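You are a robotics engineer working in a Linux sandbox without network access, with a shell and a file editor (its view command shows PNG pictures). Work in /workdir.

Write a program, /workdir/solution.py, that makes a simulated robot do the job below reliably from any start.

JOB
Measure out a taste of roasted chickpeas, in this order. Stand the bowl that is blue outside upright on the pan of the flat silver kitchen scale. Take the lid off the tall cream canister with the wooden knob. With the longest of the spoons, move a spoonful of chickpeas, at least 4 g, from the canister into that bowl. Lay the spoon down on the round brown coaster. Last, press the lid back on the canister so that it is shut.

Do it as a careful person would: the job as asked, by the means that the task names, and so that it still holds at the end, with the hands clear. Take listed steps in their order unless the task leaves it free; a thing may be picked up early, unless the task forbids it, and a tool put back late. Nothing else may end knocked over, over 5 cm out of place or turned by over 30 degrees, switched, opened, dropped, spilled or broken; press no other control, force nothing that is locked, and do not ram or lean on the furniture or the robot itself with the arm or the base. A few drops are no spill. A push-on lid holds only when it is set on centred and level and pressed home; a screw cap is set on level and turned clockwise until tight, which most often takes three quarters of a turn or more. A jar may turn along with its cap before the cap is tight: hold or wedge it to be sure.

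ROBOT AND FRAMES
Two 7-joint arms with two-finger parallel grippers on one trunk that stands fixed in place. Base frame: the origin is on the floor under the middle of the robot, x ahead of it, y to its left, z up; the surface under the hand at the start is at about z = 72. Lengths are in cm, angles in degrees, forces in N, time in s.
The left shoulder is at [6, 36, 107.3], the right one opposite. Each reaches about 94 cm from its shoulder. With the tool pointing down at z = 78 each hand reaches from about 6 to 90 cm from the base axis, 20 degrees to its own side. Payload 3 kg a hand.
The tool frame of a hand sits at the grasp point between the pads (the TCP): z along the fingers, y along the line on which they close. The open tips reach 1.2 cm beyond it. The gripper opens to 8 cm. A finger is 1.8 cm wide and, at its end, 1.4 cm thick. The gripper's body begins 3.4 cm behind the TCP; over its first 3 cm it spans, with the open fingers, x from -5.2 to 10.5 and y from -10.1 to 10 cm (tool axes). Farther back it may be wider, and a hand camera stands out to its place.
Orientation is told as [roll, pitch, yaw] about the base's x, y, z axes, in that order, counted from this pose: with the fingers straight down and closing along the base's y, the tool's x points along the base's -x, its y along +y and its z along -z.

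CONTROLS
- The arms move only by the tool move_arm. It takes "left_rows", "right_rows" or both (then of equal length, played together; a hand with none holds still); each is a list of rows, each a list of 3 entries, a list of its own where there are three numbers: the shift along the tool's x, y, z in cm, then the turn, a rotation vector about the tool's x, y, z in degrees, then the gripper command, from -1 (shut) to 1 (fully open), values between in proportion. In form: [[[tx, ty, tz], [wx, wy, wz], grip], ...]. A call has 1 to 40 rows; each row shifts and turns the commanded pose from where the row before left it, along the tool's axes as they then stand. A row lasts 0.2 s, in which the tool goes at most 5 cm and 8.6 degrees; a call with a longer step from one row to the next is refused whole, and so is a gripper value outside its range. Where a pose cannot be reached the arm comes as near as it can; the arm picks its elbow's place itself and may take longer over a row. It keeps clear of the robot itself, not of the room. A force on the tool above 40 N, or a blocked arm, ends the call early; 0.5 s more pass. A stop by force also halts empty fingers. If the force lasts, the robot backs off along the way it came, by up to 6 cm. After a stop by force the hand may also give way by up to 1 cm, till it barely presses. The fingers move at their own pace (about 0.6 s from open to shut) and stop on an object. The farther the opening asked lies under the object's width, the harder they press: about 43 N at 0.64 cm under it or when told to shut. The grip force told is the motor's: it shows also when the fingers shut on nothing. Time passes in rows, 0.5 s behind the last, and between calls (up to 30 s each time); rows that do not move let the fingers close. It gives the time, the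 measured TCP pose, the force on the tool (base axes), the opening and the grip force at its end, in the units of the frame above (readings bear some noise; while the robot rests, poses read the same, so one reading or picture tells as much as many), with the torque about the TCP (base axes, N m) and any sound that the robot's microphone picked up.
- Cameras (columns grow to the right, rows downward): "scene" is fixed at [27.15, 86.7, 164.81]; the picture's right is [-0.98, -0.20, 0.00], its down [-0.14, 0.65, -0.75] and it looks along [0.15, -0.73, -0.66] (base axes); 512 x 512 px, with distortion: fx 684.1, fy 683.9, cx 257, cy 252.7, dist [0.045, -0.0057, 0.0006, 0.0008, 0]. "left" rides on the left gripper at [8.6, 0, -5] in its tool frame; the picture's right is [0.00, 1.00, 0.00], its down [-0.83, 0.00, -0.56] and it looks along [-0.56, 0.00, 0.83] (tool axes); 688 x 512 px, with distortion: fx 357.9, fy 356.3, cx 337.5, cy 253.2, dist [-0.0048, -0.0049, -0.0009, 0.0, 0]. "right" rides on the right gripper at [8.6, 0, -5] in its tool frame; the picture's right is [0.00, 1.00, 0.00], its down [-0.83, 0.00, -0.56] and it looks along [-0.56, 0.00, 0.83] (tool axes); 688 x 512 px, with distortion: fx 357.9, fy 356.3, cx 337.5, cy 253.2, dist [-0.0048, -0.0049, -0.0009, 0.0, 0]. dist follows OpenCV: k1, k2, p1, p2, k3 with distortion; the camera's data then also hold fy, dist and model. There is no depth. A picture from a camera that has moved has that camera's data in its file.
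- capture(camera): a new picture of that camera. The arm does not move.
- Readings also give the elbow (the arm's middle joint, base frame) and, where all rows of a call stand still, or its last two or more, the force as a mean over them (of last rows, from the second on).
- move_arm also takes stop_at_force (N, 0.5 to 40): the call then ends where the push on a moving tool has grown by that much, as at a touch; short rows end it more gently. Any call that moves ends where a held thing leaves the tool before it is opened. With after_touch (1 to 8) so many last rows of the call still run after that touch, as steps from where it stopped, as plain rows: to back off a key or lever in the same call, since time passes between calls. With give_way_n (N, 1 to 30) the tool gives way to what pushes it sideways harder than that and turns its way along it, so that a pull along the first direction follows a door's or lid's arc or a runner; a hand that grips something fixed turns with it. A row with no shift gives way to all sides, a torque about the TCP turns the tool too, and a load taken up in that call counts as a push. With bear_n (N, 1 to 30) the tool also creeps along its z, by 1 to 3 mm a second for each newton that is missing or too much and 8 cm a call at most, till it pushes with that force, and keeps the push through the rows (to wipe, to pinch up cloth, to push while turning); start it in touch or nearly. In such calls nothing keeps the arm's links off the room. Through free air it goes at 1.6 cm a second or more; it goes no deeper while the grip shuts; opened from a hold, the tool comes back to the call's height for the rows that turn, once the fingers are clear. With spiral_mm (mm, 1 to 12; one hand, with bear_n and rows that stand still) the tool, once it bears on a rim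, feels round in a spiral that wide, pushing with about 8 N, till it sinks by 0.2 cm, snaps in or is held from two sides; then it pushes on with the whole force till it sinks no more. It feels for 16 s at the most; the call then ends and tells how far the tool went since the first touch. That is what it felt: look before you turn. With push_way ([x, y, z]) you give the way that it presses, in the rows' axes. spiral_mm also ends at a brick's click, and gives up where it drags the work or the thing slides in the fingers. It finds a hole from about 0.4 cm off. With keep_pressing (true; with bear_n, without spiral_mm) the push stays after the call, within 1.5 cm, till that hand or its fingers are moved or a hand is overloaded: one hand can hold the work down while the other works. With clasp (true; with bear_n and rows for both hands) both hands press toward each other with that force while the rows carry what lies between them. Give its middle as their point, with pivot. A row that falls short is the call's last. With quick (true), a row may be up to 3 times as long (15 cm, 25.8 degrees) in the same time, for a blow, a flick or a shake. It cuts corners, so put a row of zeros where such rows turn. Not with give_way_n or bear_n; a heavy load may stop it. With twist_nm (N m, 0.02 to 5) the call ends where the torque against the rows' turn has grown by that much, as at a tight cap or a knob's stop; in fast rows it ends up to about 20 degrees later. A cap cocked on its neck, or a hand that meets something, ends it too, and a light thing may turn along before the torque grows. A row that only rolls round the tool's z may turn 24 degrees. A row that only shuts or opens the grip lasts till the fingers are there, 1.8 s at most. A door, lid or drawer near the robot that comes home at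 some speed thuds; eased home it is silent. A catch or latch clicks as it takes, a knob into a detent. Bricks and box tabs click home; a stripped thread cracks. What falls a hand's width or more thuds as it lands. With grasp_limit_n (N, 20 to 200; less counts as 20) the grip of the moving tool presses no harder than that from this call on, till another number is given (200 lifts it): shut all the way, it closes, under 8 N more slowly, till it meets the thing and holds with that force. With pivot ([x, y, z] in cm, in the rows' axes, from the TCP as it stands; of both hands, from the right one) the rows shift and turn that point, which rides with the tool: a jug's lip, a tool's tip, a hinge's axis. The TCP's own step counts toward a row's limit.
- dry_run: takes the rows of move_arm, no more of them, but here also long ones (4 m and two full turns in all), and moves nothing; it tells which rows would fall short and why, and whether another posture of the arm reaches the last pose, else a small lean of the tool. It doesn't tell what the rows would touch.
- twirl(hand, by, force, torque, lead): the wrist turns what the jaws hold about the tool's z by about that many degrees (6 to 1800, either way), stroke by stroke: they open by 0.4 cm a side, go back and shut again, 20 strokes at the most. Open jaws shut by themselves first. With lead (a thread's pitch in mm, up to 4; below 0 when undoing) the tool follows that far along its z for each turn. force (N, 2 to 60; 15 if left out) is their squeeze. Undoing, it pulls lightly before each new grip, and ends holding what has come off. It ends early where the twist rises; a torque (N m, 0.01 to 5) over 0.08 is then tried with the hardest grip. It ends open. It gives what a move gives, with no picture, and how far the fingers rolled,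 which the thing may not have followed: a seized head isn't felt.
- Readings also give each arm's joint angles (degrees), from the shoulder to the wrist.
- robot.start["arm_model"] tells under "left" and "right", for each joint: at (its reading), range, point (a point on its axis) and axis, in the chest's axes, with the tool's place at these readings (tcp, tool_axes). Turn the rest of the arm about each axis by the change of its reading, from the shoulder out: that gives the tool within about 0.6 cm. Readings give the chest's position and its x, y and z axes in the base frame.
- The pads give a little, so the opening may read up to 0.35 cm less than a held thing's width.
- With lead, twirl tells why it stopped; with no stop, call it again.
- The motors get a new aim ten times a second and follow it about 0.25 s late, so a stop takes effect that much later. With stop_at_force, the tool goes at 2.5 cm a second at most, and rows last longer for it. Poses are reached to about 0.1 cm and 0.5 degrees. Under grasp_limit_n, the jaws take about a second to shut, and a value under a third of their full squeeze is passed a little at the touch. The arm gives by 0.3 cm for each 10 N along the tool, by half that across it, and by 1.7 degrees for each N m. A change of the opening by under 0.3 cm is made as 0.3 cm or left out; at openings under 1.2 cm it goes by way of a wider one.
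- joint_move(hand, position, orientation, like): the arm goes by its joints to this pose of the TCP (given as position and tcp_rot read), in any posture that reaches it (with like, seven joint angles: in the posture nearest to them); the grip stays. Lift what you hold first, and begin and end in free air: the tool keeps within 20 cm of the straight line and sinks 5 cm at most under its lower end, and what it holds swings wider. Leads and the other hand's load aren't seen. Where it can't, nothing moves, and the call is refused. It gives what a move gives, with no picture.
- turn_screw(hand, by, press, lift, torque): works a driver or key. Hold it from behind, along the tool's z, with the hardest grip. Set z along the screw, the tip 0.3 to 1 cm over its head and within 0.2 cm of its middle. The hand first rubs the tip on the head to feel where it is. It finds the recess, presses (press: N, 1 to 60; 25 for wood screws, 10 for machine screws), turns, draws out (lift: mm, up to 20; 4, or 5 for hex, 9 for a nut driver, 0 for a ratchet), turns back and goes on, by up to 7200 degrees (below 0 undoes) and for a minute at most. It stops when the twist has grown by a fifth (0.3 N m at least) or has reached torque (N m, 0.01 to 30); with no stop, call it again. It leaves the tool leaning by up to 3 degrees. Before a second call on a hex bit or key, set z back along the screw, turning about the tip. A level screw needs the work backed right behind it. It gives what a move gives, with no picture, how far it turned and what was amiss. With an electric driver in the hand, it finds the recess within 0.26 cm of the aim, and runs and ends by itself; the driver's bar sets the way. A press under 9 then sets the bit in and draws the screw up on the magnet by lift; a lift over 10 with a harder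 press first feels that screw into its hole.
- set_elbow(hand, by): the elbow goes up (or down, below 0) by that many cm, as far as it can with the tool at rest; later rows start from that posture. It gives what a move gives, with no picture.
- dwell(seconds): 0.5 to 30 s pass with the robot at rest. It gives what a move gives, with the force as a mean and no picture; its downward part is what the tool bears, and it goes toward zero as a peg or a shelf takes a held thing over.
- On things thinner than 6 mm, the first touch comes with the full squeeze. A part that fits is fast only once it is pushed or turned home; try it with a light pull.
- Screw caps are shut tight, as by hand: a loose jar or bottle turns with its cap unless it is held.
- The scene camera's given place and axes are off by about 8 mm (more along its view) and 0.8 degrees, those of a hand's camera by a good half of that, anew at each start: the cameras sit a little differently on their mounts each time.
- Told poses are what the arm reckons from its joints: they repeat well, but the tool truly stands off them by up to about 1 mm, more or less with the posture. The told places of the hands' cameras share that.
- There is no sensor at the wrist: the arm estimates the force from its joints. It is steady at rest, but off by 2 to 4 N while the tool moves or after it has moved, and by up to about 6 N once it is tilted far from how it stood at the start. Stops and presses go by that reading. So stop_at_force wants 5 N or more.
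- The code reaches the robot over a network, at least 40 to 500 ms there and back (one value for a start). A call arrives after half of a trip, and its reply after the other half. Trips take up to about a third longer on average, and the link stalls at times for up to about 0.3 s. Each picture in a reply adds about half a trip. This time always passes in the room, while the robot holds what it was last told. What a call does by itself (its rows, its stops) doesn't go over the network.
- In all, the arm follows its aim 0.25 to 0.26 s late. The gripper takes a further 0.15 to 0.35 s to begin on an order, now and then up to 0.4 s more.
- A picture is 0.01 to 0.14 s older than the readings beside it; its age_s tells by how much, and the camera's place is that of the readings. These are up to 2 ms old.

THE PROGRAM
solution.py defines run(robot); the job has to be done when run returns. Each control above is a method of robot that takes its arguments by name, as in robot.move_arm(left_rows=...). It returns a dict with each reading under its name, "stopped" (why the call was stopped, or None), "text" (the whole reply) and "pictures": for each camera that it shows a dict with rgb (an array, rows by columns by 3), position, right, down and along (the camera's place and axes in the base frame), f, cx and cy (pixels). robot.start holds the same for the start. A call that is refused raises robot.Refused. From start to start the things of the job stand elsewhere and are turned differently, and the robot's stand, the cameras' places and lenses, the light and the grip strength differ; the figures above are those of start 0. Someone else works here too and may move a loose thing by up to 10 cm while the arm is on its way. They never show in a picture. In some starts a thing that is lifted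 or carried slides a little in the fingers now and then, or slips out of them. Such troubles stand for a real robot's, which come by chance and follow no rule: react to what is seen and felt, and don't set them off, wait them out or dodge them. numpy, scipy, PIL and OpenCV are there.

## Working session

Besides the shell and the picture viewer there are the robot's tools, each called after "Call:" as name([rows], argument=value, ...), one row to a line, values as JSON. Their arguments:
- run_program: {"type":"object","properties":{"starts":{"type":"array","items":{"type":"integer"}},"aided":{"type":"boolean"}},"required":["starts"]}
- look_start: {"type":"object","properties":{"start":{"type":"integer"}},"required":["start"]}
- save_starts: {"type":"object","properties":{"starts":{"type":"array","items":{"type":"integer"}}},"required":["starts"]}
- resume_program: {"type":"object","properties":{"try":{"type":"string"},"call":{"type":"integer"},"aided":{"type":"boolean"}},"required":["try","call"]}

Start 0 reads:
clock: 0.0
left_position: [63.29, 26.34, 109.17]
left_tcp_rot: [0.0, 0.1, 0.0]
left_wrist_force: [0.0, 0.0, 0.0]
left_moment: [0.0, 0.0, 0.0]
left_gripper_width: 8.01
left_gripper_force: 0.2
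left_joint angles: [6.5, 4.9, 3.1, 109.3, -0.3, 65.9, 9.7]
left_elbow: [16.79, 34.28, 138.1]
right_position: [63.78, -20.98, 102.0]
right_tcp_rot: [0.0, 0.0, 0.0]
right_wrist_force: [0.0, 0.0, 0.0]
right_moment: [0.0, 0.0, 0.0]
right_gripper_width: 8.01
right_gripper_force: 0.1
right_joint angles: [10.4, 11.2, 4.5, 111.8, -1.1, 57.0, 15.3]
right_elbow: [19.91, -32.8, 136.71]
chest position: [-0.0, 0.01, 107.3]
chest axes: [[1.0, -0.0002, 0.0], [0.0002, 1.0, 0.0], [0.0, 0.0, 1.0]]
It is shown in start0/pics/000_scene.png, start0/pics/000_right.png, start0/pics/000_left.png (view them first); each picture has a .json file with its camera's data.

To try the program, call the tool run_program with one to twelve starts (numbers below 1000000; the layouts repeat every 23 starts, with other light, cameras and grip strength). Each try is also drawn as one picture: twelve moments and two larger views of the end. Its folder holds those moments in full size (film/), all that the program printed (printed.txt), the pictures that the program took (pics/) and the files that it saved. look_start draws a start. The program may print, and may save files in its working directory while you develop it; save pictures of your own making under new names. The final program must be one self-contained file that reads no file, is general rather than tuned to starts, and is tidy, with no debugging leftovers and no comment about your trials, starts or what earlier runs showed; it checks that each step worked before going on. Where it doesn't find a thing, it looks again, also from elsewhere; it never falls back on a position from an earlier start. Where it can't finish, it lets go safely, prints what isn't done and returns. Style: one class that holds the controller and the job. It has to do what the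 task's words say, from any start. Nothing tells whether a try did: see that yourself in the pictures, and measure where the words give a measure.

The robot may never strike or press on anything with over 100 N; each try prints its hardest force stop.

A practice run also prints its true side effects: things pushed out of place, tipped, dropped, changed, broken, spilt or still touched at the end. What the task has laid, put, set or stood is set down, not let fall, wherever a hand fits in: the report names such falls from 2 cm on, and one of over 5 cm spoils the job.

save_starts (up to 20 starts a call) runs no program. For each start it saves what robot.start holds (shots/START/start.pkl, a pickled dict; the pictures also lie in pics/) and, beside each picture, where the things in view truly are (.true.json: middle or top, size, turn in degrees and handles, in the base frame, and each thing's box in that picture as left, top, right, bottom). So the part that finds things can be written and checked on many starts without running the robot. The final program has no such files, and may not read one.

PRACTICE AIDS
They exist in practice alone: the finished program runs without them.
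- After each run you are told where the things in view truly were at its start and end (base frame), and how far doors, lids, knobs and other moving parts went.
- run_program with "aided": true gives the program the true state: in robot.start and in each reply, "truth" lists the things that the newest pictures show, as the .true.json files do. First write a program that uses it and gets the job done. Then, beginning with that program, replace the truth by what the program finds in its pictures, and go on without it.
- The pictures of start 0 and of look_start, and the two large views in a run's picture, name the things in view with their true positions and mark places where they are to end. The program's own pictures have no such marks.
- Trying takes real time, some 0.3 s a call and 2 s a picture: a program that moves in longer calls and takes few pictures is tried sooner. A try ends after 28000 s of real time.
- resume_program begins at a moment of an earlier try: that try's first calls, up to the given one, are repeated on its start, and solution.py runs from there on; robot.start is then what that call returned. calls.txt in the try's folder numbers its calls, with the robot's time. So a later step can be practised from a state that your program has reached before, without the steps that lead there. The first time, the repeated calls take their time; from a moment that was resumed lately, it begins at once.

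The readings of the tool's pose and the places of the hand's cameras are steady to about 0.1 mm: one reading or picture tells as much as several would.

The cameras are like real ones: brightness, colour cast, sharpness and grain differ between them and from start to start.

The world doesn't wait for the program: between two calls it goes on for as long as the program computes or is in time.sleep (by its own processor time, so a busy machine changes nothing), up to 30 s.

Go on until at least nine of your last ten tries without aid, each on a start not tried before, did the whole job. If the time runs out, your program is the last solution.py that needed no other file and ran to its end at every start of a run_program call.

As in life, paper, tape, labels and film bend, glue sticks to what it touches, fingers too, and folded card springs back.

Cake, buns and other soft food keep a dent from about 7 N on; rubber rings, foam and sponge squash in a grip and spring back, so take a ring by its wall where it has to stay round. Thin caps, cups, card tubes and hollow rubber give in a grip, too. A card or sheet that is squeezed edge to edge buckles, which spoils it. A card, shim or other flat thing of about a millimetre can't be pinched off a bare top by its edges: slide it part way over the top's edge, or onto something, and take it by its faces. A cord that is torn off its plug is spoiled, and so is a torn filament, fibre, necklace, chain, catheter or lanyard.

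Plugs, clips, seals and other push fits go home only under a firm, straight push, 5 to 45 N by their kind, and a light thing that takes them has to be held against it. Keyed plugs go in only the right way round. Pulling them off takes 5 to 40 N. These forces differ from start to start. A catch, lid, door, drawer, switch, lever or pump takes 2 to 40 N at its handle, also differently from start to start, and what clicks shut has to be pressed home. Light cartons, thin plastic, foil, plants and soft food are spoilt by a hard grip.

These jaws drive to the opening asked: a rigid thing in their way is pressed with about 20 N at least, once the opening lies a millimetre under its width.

```bash
cd /workdir; ls -laR . | head -50; cat start0/pics/*.json; nproc; free -g; python3 -c "import cv2, scipy, numpy; print(cv2.__version__, scipy.__version__, numpy.__version__)"; pip list 2>/dev/null
```

```text
.:
total 16
drwxr-xr-x  4 agent agent 4096 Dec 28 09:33 .
drwxr-xr-x 22 root  root  4096 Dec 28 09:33 ..
drwxr-xr-x  2 agent agent 4096 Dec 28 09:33 pics
drwxr-xr-x  3 agent agent 4096 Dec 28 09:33 start0

./pics:
total 8
drwxr-xr-x 2 agent agent 4096 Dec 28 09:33 .
drwxr-xr-x 4 agent agent 4096 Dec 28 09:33 ..

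./start0:
total 12
drwxr-xr-x 3 agent agent 4096 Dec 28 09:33 .
drwxr-xr-x 4 agent agent 4096 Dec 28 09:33 ..
drwxr-xr-x 2 agent agent 4096 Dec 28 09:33 pics

./start0/pics:
total 1244
drwxr-xr-x 2 agent agent   4096 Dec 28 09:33 .
drwxr-xr-x 3 agent agent   4096 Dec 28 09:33 ..
-rw-r--r-- 1 agent agent    270 Jan  1  1970 000_left.json
-rw-r--r-- 1 agent agent 486795 Jan  1  1970 000_left.png
-rw-r--r-- 1 agent agent    272 Jan  1  1970 000_right.json
-rw-r--r-- 1 agent agent 425512 Jan  1  1970 000_right.png
-rw-r--r-- 1 agent agent    272 Jan  1  1970 000_scene.json
-rw-r--r-- 1 agent agent 339833 Jan  1  1970 000_scene.png
{"position": [54.76, 26.38, 114.23], "right": [0.0019, 1.0, 0.0001], "down": [0.8283, -0.0017, 0.5601], "along": [0.5601, -0.001, -0.8283], "f": 357.9, "cx": 337.5, "cy": 253.2, "fy": 356.3, "dist": [-0.0048, -0.0049, -0.0009, 0.0, 0], "model": "radial", "age_s": 0.044}{"position": [55.09, -20.84, 106.99], "right": [0.0015, 1.0, 0.0001], "down": [0.8277, -0.0013, 0.5611], "along": [0.5611, -0.0007, -0.8277], "f": 357.9, "cx": 337.5, "cy": 253.2, "fy": 356.3, "dist": [-0.0048, -0.0049, -0.0009, 0.0, 0], "model": "radial", "age_s": 0.038}{"position": [27.15, 86.7, 164.81], "right": [-0.9791, -0.2034, 0.0], "down": [-0.1352, 0.651, -0.7469], "along": [0.1519, -0.7313, -0.6649], "f": 684.1, "cx": 257.0, "cy": 252.7, "fy": 683.9, "dist": [0.045, -0.0057, 0.0006, 0.0008, 0], "model": "radial", "age_s": 0.035}2
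               total        used        free      shared  buff/cache   available
Mem:               3           0           3           0           0           3
Swap:              0           0           0
4.12.0 1.16.1 2.3.5
```

View /workdir/start0/pics/000_scene.png

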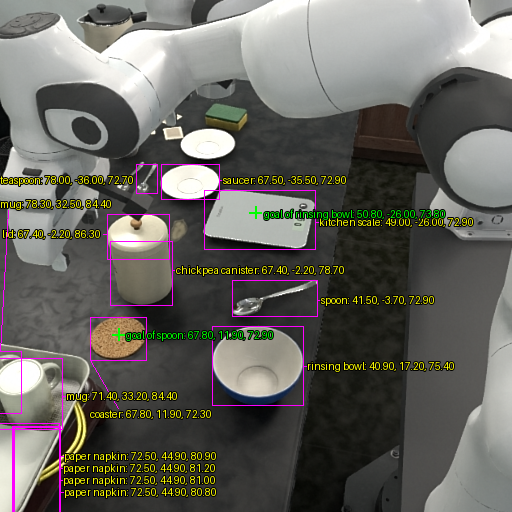

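View /workdir/start0/pics/000_right.png

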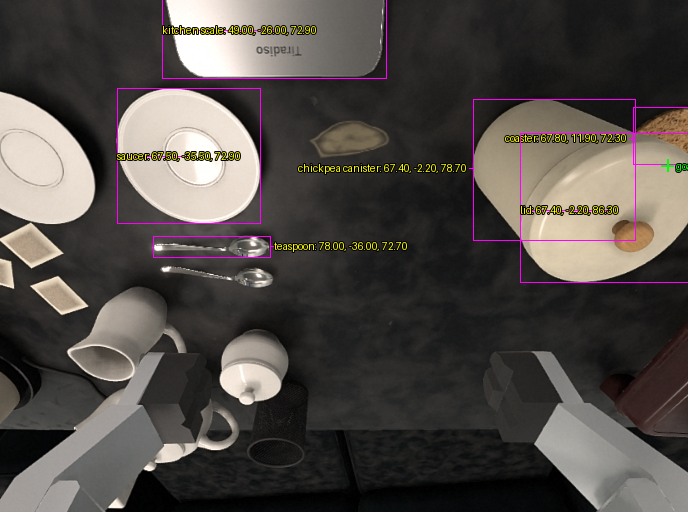

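View /workdir/start0/pics/000_left.png

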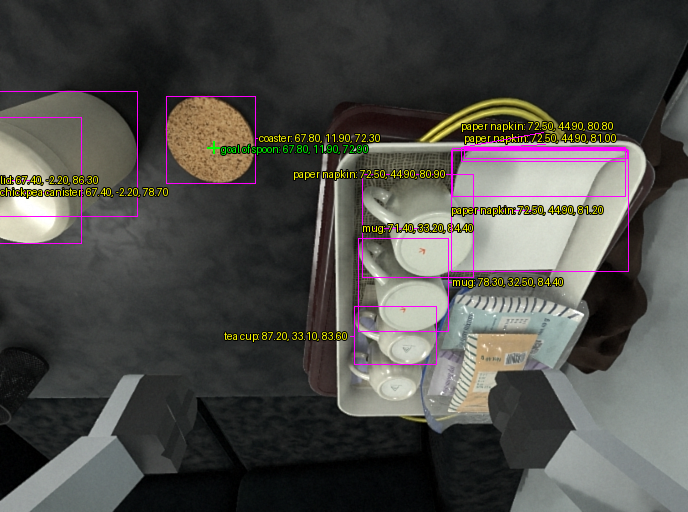

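Call:
save_starts(starts=[0,1,2,3,4,5,6,7,8,9,10,11,12,13,14,15,16,17,18,19])

```text
shots/0: start.pkl, pics/000_scene.true.json, pics/000_right.true.json, pics/000_left.true.json
shots/1: start.pkl, pics/000_scene.true.json, pics/000_right.true.json, pics/000_left.true.json
shots/2: start.pkl, pics/000_scene.true.json, pics/000_right.true.json, pics/000_left.true.json
shots/3: start.pkl, pics/000_scene.true.json, pics/000_right.true.json, pics/000_left.true.json
shots/4: start.pkl, pics/000_scene.true.json, pics/000_right.true.json, pics/000_left.true.json
shots/5: start.pkl, pics/000_scene.true.json, pics/000_right.true.json, pics/000_left.true.json
shots/6: start.pkl, pics/000_scene.true.json, pics/000_right.true.json, pics/000_left.true.json
shots/7: start.pkl, pics/000_scene.true.json, pics/000_right.true.json, pics/000_left.true.json
shots/8: start.pkl, pics/000_scene.true.json, pics/000_right.true.json, pics/000_left.true.json
shots/9: start.pkl, pics/000_scene.true.json, pics/000_right.true.json, pics/000_left.true.json
shots/10: start.pkl, pics/000_scene.true.json, pics/000_right.true.json, pics/000_left.true.json
shots/11: start.pkl, pics/000_scene.true.json, pics/000_right.true.json, pics/000_left.true.json
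shots/12: start.pkl, pics/000_scene.true.json, pics/000_right.true.json, pics/000_left.true.json
shots/13: start.pkl, pics/000_scene.true.json, pics/000_right.true.json, pics/000_left.true.json
shots/14: start.pkl, pics/000_scene.true.json, pics/000_right.true.json, pics/000_left.true.json
shots/15: start.pkl, pics/000_scene.true.json, pics/000_right.true.json, pics/000_left.true.json
shots/16: start.pkl, pics/000_scene.true.json, pics/000_right.true.json, pics/000_left.true.json
shots/17: start.pkl, pics/000_scene.true.json, pics/000_right.true.json, pics/000_left.true.json
shots/18: start.pkl, pics/000_scene.true.json, pics/000_right.true.json, pics/000_left.true.json
shots/19: start.pkl, pics/000_scene.true.json, pics/000_right.true.json, pics/000_left.true.json
```

```bash
cd /workdir; ls -R shots/0; for f in shots/0/pics/*.true.json; do echo $f; cat $f; echo; done; python3 -c "
import pickle
d=pickle.load(open('shots/0/start.pkl','rb'))
for k,v in d.items():
    if k=='pictures':
        for c,p in v.items(): print(c,{a:(b if a!='rgb' else b.shape) for a,b in p.items()})
    else: print(k,repr(v))
"
```

```text
shots/0:
pics
start.pkl

shots/0/pics:
000_left.json
000_left.png
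000_left.true.json
000_right.json
000_right.png
000_right.true.json
000_scene.json
000_scene.png
000_scene.true.json
shots/0/pics/000_left.true.json
{"time_s": 0.0, "things": [{"name": "rinsing bowl", "centre": [40.9, 17.2, 75.4], "size": [15.0, 14.8, 6.8], "yaw": 161.0, "tilt": 0, "foot_top_z": [72.0, 78.8]}, {"name": "kitchen scale pan", "top": [50.8, -26.0, 73.8], "size": [14.6, 14.0], "yaw": -90.0}, {"name": "chickpea canister", "centre": [67.4, -2.2, 78.7], "size": [10.6, 10.6, 13.5], "yaw": 103.0, "tilt": 0, "foot_top_z": [72.0, 85.5], "box": [-19, 91, 137, 216]}, {"name": "spoon", "centre": [41.5, -3.7, 72.9], "size": [18.9, 3.9, 1.8], "yaw": 42.0, "tilt": 0, "foot_top_z": [72.0, 73.8], "handles": [[39.5, -5.5, 72.8]]}, {"name": "coaster", "centre": [67.8, 11.9, 72.3], "size": [10.0, 10.0, 0.6], "yaw": 109.0, "tilt": 0, "foot_top_z": [72.0, 72.6], "box": [166, 96, 255, 183]}, {"name": "lid", "centre": [67.4, -2.2, 86.3], "size": [11.2, 11.2, 4.4], "yaw": 103.0, "tilt": 0, "foot_top_z": [84.1, 88.5], "handles": [[67.4, -2.2, 88.0]], "box": [-21, 117, 81, 243]}, {"name": "mug", "centre": [71.4, 33.2, 84.4], "size": [9.8, 6.8, 8.0], "yaw": -114.0, "tilt": 180, "foot_top_z": [80.4, 88.4], "handles": [[69.6, 29.1, 83.5]], "box": [362, 174, 473, 277]}, {"name": "mug", "centre": [78.3, 32.5, 84.4], "size": [9.8, 6.8, 8.0], "yaw": -128.0, "tilt": 180, "foot_top_z": [80.4, 88.4], "handles": [[75.5, 29.0, 83.5]], "box": [358, 238, 448, 331]}, {"name": "kitchen scale", "centre": [49.0, -26.0, 72.9], "size": [17.0, 22.0, 1.8], "yaw": -90.0, "tilt": 0, "foot_top_z": [72.0, 73.8]}, {"name": "saucer", "centre": [67.5, -35.5, 72.9], "size": [13.5, 13.3, 1.8], "yaw": -90.0, "tilt": 0, "foot_top_z": [72.0, 73.8]}, {"name": "paper napkin", "centre": [72.5, 44.9, 81.2], "corners": [[80.4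, 38.1, 80.8], [80.4, 51.7, 80.8], [65.7, 51.6, 83.7], [65.4, 38.0, 83.4]], "top_z": 83.7, "own_corners": [[65.7, 51.6, 83.7], [65.4, 38.0, 83.4], [80.4, 38.1, 80.8], [80.4, 51.7, 80.8]], "lies_open": 1.0, "box": [451, 150, 628, 271]}, {"name": "paper napkin", "centre": [72.5, 44.9, 81.0], "corners": [[80.4, 38.2, 80.7], [80.4, 51.8, 80.7], [65.7, 51.7, 83.5], [65.4, 38.1, 83.2]], "top_z": 83.5, "own_corners": [[65.7, 51.7, 83.5], [65.4, 38.1, 83.2], [80.4, 38.2, 80.7], [80.4, 51.8, 80.7]], "lies_open": 0.98, "box": [464, 149, 627, 158]}, {"name": "teaspoon", "centre": [78.0, -36.0, 72.7], "size": [14.0, 2.9, 1.4], "yaw": 93.0, "tilt": 0, "foot_top_z": [72.0, 73.4], "handles": [[78.1, -38.0, 72.7]]}, {"name": "paper napkin", "centre": [72.5, 44.9, 80.9], "corners": [[80.4, 38.1, 80.6], [80.4, 51.7, 80.6], [65.6, 51.6, 83.3], [65.4, 38.1, 83.1]], "top_z": 83.3, "own_corners": [[65.6, 51.6, 83.3], [65.4, 38.1, 83.1], [80.4, 38.1, 80.6], [80.4, 51.7, 80.6]], "lies_open": 1.0, "box": [452, 148, 625, 196]}, {"name": "paper napkin", "centre": [72.5, 44.9, 80.8], "corners": [[80.4, 38.2, 80.5], [80.4, 51.8, 80.5], [65.6, 51.7, 83.2], [65.4, 38.1, 82.9]], "top_z": 83.2, "own_corners": [[65.6, 51.7, 83.2], [65.4, 38.1, 82.9], [80.4, 38.2, 80.5], [80.4, 51.8, 80.5]], "lies_open": 0.97, "box": [461, 147, 625, 161]}, {"name": "tea cup", "centre": [87.2, 33.1, 83.6], "size": [9.5, 7.0, 6.4], "yaw": -97.0, "tilt": 180, "foot_top_z": [80.4, 86.8], "handles": [[86.7, 28.7, 82.8]], "box": [354, 306, 436, 364]}]}
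shots/0/pics/000_right.true.json
{"time_s": 0.0, "things": [{"name": "rinsing bowl", "centre": [40.9, 17.2, 75.4], "size": [15.0, 14.8, 6.8], "yaw": 161.0, "tilt": 0, "foot_top_z": [72.0, 78.8]}, {"name": "kitchen scale pan", "top": [50.8, -26.0, 73.8], "size": [14.6, 14.0], "yaw": -90.0}, {"name": "chickpea canister", "centre": [67.4, -2.2, 78.7], "size": [10.6, 10.6, 13.5], "yaw": 103.0, "tilt": 0, "foot_top_z": [72.0, 85.5], "box": [473, 99, 635, 240]}, {"name": "spoon", "centre": [41.5, -3.7, 72.9], "size": [18.9, 3.9, 1.8], "yaw": 42.0, "tilt": 0, "foot_top_z": [72.0, 73.8], "handles": [[39.5, -5.5, 72.8]]}, {"name": "coaster", "centre": [67.8, 11.9, 72.3], "size": [10.0, 10.0, 0.6], "yaw": 109.0, "tilt": 0, "foot_top_z": [72.0, 72.6], "box": [633, 107, 696, 164]}, {"name": "lid", "centre": [67.4, -2.2, 86.3], "size": [11.2, 11.2, 4.4], "yaw": 103.0, "tilt": 0, "foot_top_z": [84.1, 88.5], "handles": [[67.4, -2.2, 88.0]], "box": [520, 133, 696, 282]}, {"name": "mug", "centre": [71.4, 33.2, 84.4], "size": [9.8, 6.8, 8.0], "yaw": -114.0, "tilt": 180, "foot_top_z": [80.4, 88.4], "handles": [[69.6, 29.1, 83.5]]}, {"name": "mug", "centre": [78.3, 32.5, 84.4], "size": [9.8, 6.8, 8.0], "yaw": -128.0, "tilt": 180, "foot_top_z": [80.4, 88.4], "handles": [[75.5, 29.0, 83.5]]}, {"name": "kitchen scale", "centre": [49.0, -26.0, 72.9], "size": [17.0, 22.0, 1.8], "yaw": -90.0, "tilt": 0, "foot_top_z": [72.0, 73.8], "box": [162, -13, 386, 78]}, {"name": "saucer", "centre": [67.5, -35.5, 72.9], "size": [13.5, 13.3, 1.8], "yaw": -90.0, "tilt": 0, "foot_top_z": [72.0, 73.8], "box": [117, 88, 260, 223]}, {"name": "paper napkin", "centre": [72.5, 44.9, 81.2], "corners": [[80.4, 38.1, 80.8], [80.4, 51.7, 80.8], [65.7, 51.6, 83.7], [65.4, 38.0, 83.4]], "top_z": 83.7, "own_corners": [[65.7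, 51.6, 83.7], [65.4, 38.0, 83.4], [80.4, 38.1, 80.8], [80.4, 51.7, 80.8]], "lies_open": 1.0}, {"name": "paper napkin", "centre": [72.5, 44.9, 81.0], "corners": [[80.4, 38.2, 80.7], [80.4, 51.8, 80.7], [65.7, 51.7, 83.5], [65.4, 38.1, 83.2]], "top_z": 83.5, "own_corners": [[65.7, 51.7, 83.5], [65.4, 38.1, 83.2], [80.4, 38.2, 80.7], [80.4, 51.8, 80.7]], "lies_open": 0.98}, {"name": "teaspoon", "centre": [78.0, -36.0, 72.7], "size": [14.0, 2.9, 1.4], "yaw": 93.0, "tilt": 0, "foot_top_z": [72.0, 73.4], "handles": [[78.1, -38.0, 72.7]], "box": [153, 236, 270, 257]}, {"name": "paper napkin", "centre": [72.5, 44.9, 80.9], "corners": [[80.4, 38.1, 80.6], [80.4, 51.7, 80.6], [65.6, 51.6, 83.3], [65.4, 38.1, 83.1]], "top_z": 83.3, "own_corners": [[65.6, 51.6, 83.3], [65.4, 38.1, 83.1], [80.4, 38.1, 80.6], [80.4, 51.7, 80.6]], "lies_open": 1.0}, {"name": "paper napkin", "centre": [72.5, 44.9, 80.8], "corners": [[80.4, 38.2, 80.5], [80.4, 51.8, 80.5], [65.6, 51.7, 83.2], [65.4, 38.1, 82.9]], "top_z": 83.2, "own_corners": [[65.6, 51.7, 83.2], [65.4, 38.1, 82.9], [80.4, 38.2, 80.5], [80.4, 51.8, 80.5]], "lies_open": 0.97}, {"name": "tea cup", "centre": [87.2, 33.1, 83.6], "size": [9.5, 7.0, 6.4], "yaw": -97.0, "tilt": 180, "foot_top_z": [80.4, 86.8], "handles": [[86.7, 28.7, 82.8]]}]}
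shots/0/pics/000_scene.true.json
{"time_s": 0.0, "things": [{"name": "rinsing bowl", "centre": [40.9, 17.2, 75.4], "size": [15.0, 14.8, 6.8], "yaw": 161.0, "tilt": 0, "foot_top_z": [72.0, 78.8], "box": [212, 326, 303, 405]}, {"name": "kitchen scale pan", "top": [50.8, -26.0, 73.8], "size": [14.6, 14.0], "yaw": -90.0}, {"name": "chickpea canister", "centre": [67.4, -2.2, 78.7], "size": [10.6, 10.6, 13.5], "yaw": 103.0, "tilt": 0, "foot_top_z": [72.0, 85.5], "box": [110, 241, 172, 305]}, {"name": "spoon", "centre": [41.5, -3.7, 72.9], "size": [18.9, 3.9, 1.8], "yaw": 42.0, "tilt": 0, "foot_top_z": [72.0, 73.8], "handles": [[39.5, -5.5, 72.8]], "box": [232, 280, 317, 316]}, {"name": "coaster", "centre": [67.8, 11.9, 72.3], "size": [10.0, 10.0, 0.6], "yaw": 109.0, "tilt": 0, "foot_top_z": [72.0, 72.6], "box": [90, 317, 146, 360]}, {"name": "lid", "centre": [67.4, -2.2, 86.3], "size": [11.2, 11.2, 4.4], "yaw": 103.0, "tilt": 0, "foot_top_z": [84.1, 88.5], "handles": [[67.4, -2.2, 88.0]], "box": [107, 214, 169, 259]}, {"name": "mug", "centre": [71.4, 33.2, 84.4], "size": [9.8, 6.8, 8.0], "yaw": -114.0, "tilt": 180, "foot_top_z": [80.4, 88.4], "handles": [[69.6, 29.1, 83.5]], "box": [-4, 358, 62, 429]}, {"name": "mug", "centre": [78.3, 32.5, 84.4], "size": [9.8, 6.8, 8.0], "yaw": -128.0, "tilt": 180, "foot_top_z": [80.4, 88.4], "handles": [[75.5, 29.0, 83.5]], "box": [-4, 351, 21, 413]}, {"name": "kitchen scale", "centre": [49.0, -26.0, 72.9], "size": [17.0, 22.0, 1.8], "yaw": -90.0, "tilt": 0, "foot_top_z": [72.0, 73.8], "box": [204, 190, 315, 249]}, {"name": "saucer", "centre": [67.5, -35.5, 72.9], "size": [13.5, 13.3, 1.8], "yaw": -90.0, "tilt": 0, "foot_top_z": [72.0, 73.8], "box": [161, 164, 219, 199]}, {"name": "paper napkin", "centre": [72.5, 44.9, 81.2], "corners": [[80.4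, 38.1, 80.8], [80.4, 51.7, 80.8], [65.7, 51.6, 83.7], [65.4, 38.0, 83.4]], "top_z": 83.7, "own_corners": [[65.7, 51.6, 83.7], [65.4, 38.0, 83.4], [80.4, 38.1, 80.8], [80.4, 51.7, 80.8]], "lies_open": 1.0, "box": [-5, 423, 59, 515]}, {"name": "paper napkin", "centre": [72.5, 44.9, 81.0], "corners": [[80.4, 38.2, 80.7], [80.4, 51.8, 80.7], [65.7, 51.7, 83.5], [65.4, 38.1, 83.2]], "top_z": 83.5, "own_corners": [[65.7, 51.7, 83.5], [65.4, 38.1, 83.2], [80.4, 38.2, 80.7], [80.4, 51.8, 80.7]], "lies_open": 0.98, "box": [12, 426, 59, 515]}, {"name": "teaspoon", "centre": [78.0, -36.0, 72.7], "size": [14.0, 2.9, 1.4], "yaw": 93.0, "tilt": 0, "foot_top_z": [72.0, 73.4], "handles": [[78.1, -38.0, 72.7]], "box": [136, 164, 157, 193]}, {"name": "paper napkin", "centre": [72.5, 44.9, 80.9], "corners": [[80.4, 38.1, 80.6], [80.4, 51.7, 80.6], [65.6, 51.6, 83.3], [65.4, 38.1, 83.1]], "top_z": 83.3, "own_corners": [[65.6, 51.6, 83.3], [65.4, 38.1, 83.1], [80.4, 38.1, 80.6], [80.4, 51.7, 80.6]], "lies_open": 1.0, "box": [13, 426, 60, 515]}, {"name": "paper napkin", "centre": [72.5, 44.9, 80.8], "corners": [[80.4, 38.2, 80.5], [80.4, 51.8, 80.5], [65.6, 51.7, 83.2], [65.4, 38.1, 82.9]], "top_z": 83.2, "own_corners": [[65.6, 51.7, 83.2], [65.4, 38.1, 82.9], [80.4, 38.2, 80.5], [80.4, 51.8, 80.5]], "lies_open": 0.97, "box": [14, 427, 60, 515]}, {"name": "tea cup", "centre": [87.2, 33.1, 83.6], "size": [9.5, 7.0, 6.4], "yaw": -97.0, "tilt": 180, "foot_top_z": [80.4, 86.8], "handles": [[86.7, 28.7, 82.8]]}]}
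stopped None
text 'clock: 0.0\nleft_position: [63.29, 26.34, 109.17]\nleft_tcp_rot: [0.0, 0.1, 0.0]\nleft_wrist_force: [0.0, 0.0, 0.0]\nleft_moment: [0.0, 0.0, 0.0]\nleft_gripper_width: 8.01\nleft_gripper_force: 0.2\nleft_joint angles: [6.5, 4.9, 3.1, 109.3, -0.3, 65.9, 9.7]\nleft_elbow: [16.79, 34.28, 138.1]\nright_position: [63.78, -20.98, 102.0]\nright_tcp_rot: [0.0, 0.0, 0.0]\nright_wrist_force: [0.0, 0.0, 0.0]\nright_moment: [0.0, 0.0, 0.0]\nright_gripper_width: 8.01\nright_gripper_force: 0.1\nright_joint angles: [10.4, 11.2, 4.5, 111.8, -1.1, 57.0, 15.3]\nright_elbow: [19.91, -32.8, 136.71]\nchest position: [-0.0, 0.01, 107.3]\nchest axes: [[1.0, -0.0002, 0.0], [0.0002, 1.0, 0.0], [0.0, 0.0, 1.0]]'
clock 0.0
left_position [63.29, 26.34, 109.17]
left_tcp_rot [0.0, 0.1, 0.0]
left_wrist_force [0.0, 0.0, 0.0]
left_moment [0.0, 0.0, 0.0]
left_gripper_width 8.01
left_gripper_force 0.2
left_joint angles [6.5, 4.9, 3.1, 109.3, -0.3, 65.9, 9.7]
left_elbow [16.79, 34.28, 138.1]
right_position [63.78, -20.98, 102.0]
right_tcp_rot [0.0, 0.0, 0.0]
right_wrist_force [0.0, 0.0, 0.0]
right_moment [0.0, 0.0, 0.0]
right_gripper_width 8.01
right_gripper_force 0.1
right_joint angles [10.4, 11.2, 4.5, 111.8, -1.1, 57.0, 15.3]
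right_elbow [19.91, -32.8, 136.71]
chest position [-0.0, 0.01, 107.3]
chest axes [[1.0, -0.0002, 0.0], [0.0002, 1.0, 0.0], [0.0, 0.0, 1.0]]
scene {'position': array([ 27.15,  86.7 , 164.81]), 'right': array([-0.9791, -0.2034,  0.    ]), 'down': array([-0.1352,  0.651 , -0.7469]), 'along': array([ 0.1519, -0.7313, -0.6649]), 'f': 684.1, 'cx': 257.0, 'cy': 252.7, 'fy': 683.9, 'dist': array([ 0.045 , -0.0057,  0.0006,  0.0008,  0.    ]), 'model': 'radial', 'age_s': 0.035, 'rgb': (512, 512, 3)}
right {'position': array([ 55.09, -20.84, 106.99]), 'right': array([1.5e-03, 1.0e+00, 1.0e-04]), 'down': array([ 0.8277, -0.0013,  0.5611]), 'along': array([ 5.611e-01, -7.000e-04, -8.277e-01]), 'f': 357.9, 'cx': 337.5, 'cy': 253.2, 'fy': 356.3, 'dist': array([-0.0048, -0.0049, -0.0009,  0.    ,  0.    ]), 'model': 'radial', 'age_s': 0.038, 'rgb': (512, 688, 3)}
left {'position': array([ 54.76,  26.38, 114.23]), 'right': array([1.9e-03, 1.0e+00, 1.0e-04]), 'down': array([ 0.8283, -0.0017,  0.5601]), 'along': array([ 0.5601, -0.001 , -0.8283]), 'f': 357.9, 'cx': 337.5, 'cy': 253.2, 'fy': 356.3, 'dist': array([-0.0048, -0.0049, -0.0009,  0.    ,  0.    ]), 'model': 'radial', 'age_s': 0.044, 'rgb': (512, 688, 3)}
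arm_model {'left': {'at': [6.5, 4.89, 3.13, 109.26, -0.26, 65.94, 9.69], 'range': [[-164.0, 164.0], [-99.0, 99.0], [-164.0, 164.0], [6.0, 174.0], [-164.0, 164.0], [-33.0, 179.0], [-209.0, 119.0]], 'point': [[6.0, 36.0, 0.0], [6.0, 36.0, 0.0], [8.68, 35.69, 31.49], [16.78, 34.32, 30.78], [54.65, 27.86, 22.61], [54.65, 27.86, 22.61], [63.31, 26.37, 11.89]], 'axis': [[0.0, 0.0, -1.0], [0.1133, 0.9936, 0.0], [-0.0847, 0.0097, -0.9964], [0.1672, 0.9859, -0.0047], [-0.8994, 0.1544, 0.409], [0.169, 0.9856, -0.0005], [0.0014, 0.0003, 1.0]], 'slides': [False, False, False, False, False, False, False], 'tcp': [63.29, 26.36, 1.89], 'tool_axes': [[-1.0, 0.0006, 0.0014], [0.0006, 1.0, -0.0003], [-0.0014, -0.0003, -1.0]]}, 'right': {'at': [10.36, 11.23, 4.45, 111.8, -1.05, 57.04, 15.31], 'range': [[-164.0, 164.0], [-99.0, 99.0], [-164.0, 164.0], [6.0, 174.0], [-164.0, 164.0], [-33.0, 179.0], [-209.0, 119.0]], 'point': [[6.0, -36.0, 0.0], [6.0, -36.0, 0.0], [12.05, -34.89, 31.0], [19.87, -32.81, 29.39], [55.31, -23.28, 15.41], [55.31, -23.28, 15.41], [63.8, -20.96, 4.7]], 'axis': [[0.0, 0.0, 1.0], [-0.1798, 0.9837, 0.0], [0.1915, 0.035, 0.9809], [-0.2542, 0.967, 0.0151], [0.8091, 0.2212, -0.5444], [-0.2638, 0.9646, -0.0003], [-0.0004, -0.0004, -1.0]], 'slides': [False, False, False, False, False, False, False], 'tcp': [63.79, -20.97, -5.3], 'tool_axes': [[-1.0, 0.0002, 0.0004], [0.0002, 1.0, -0.0004], [-0.0004, -0.0004, -1.0]]}}
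```

Call:
save_starts(starts=[20,21,22,23,24,25,26,27,28,29,30,31,32,33,34,35,36,37,38,39])

```text
shots/20: start.pkl, pics/000_scene.true.json, pics/000_right.true.json, pics/000_left.true.json
shots/21: start.pkl, pics/000_scene.true.json, pics/000_right.true.json, pics/000_left.true.json
shots/22: start.pkl, pics/000_scene.true.json, pics/000_right.true.json, pics/000_left.true.json
shots/23: start.pkl, pics/000_scene.true.json, pics/000_right.true.json, pics/000_left.true.json
shots/24: start.pkl, pics/000_scene.true.json, pics/000_right.true.json, pics/000_left.true.json
shots/25: start.pkl, pics/000_scene.true.json, pics/000_right.true.json, pics/000_left.true.json
shots/26: start.pkl, pics/000_scene.true.json, pics/000_right.true.json, pics/000_left.true.json
shots/27: start.pkl, pics/000_scene.true.json, pics/000_right.true.json, pics/000_left.true.json
shots/28: start.pkl, pics/000_scene.true.json, pics/000_right.true.json, pics/000_left.true.json
shots/29: start.pkl, pics/000_scene.true.json, pics/000_right.true.json, pics/000_left.true.json
shots/30: start.pkl, pics/000_scene.true.json, pics/000_right.true.json, pics/000_left.true.json
shots/31: start.pkl, pics/000_scene.true.json, pics/000_right.true.json, pics/000_left.true.json
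shots/32: start.pkl, pics/000_scene.true.json, pics/000_right.true.json, pics/000_left.true.json
shots/33: start.pkl, pics/000_scene.true.json, pics/000_right.true.json, pics/000_left.true.json
shots/34: start.pkl, pics/000_scene.true.json, pics/000_right.true.json, pics/000_left.true.json
shots/35: start.pkl, pics/000_scene.true.json, pics/000_right.true.json, pics/000_left.true.json
shots/36: start.pkl, pics/000_scene.true.json, pics/000_right.true.json, pics/000_left.true.json
shots/37: start.pkl, pics/000_scene.true.json, pics/000_right.true.json, pics/000_left.true.json
shots/38: start.pkl, pics/000_scene.true.json, pics/000_right.true.json, pics/000_left.true.json
shots/39: start.pkl, pics/000_scene.true.json, pics/000_right.true.json, pics/000_left.true.json
```

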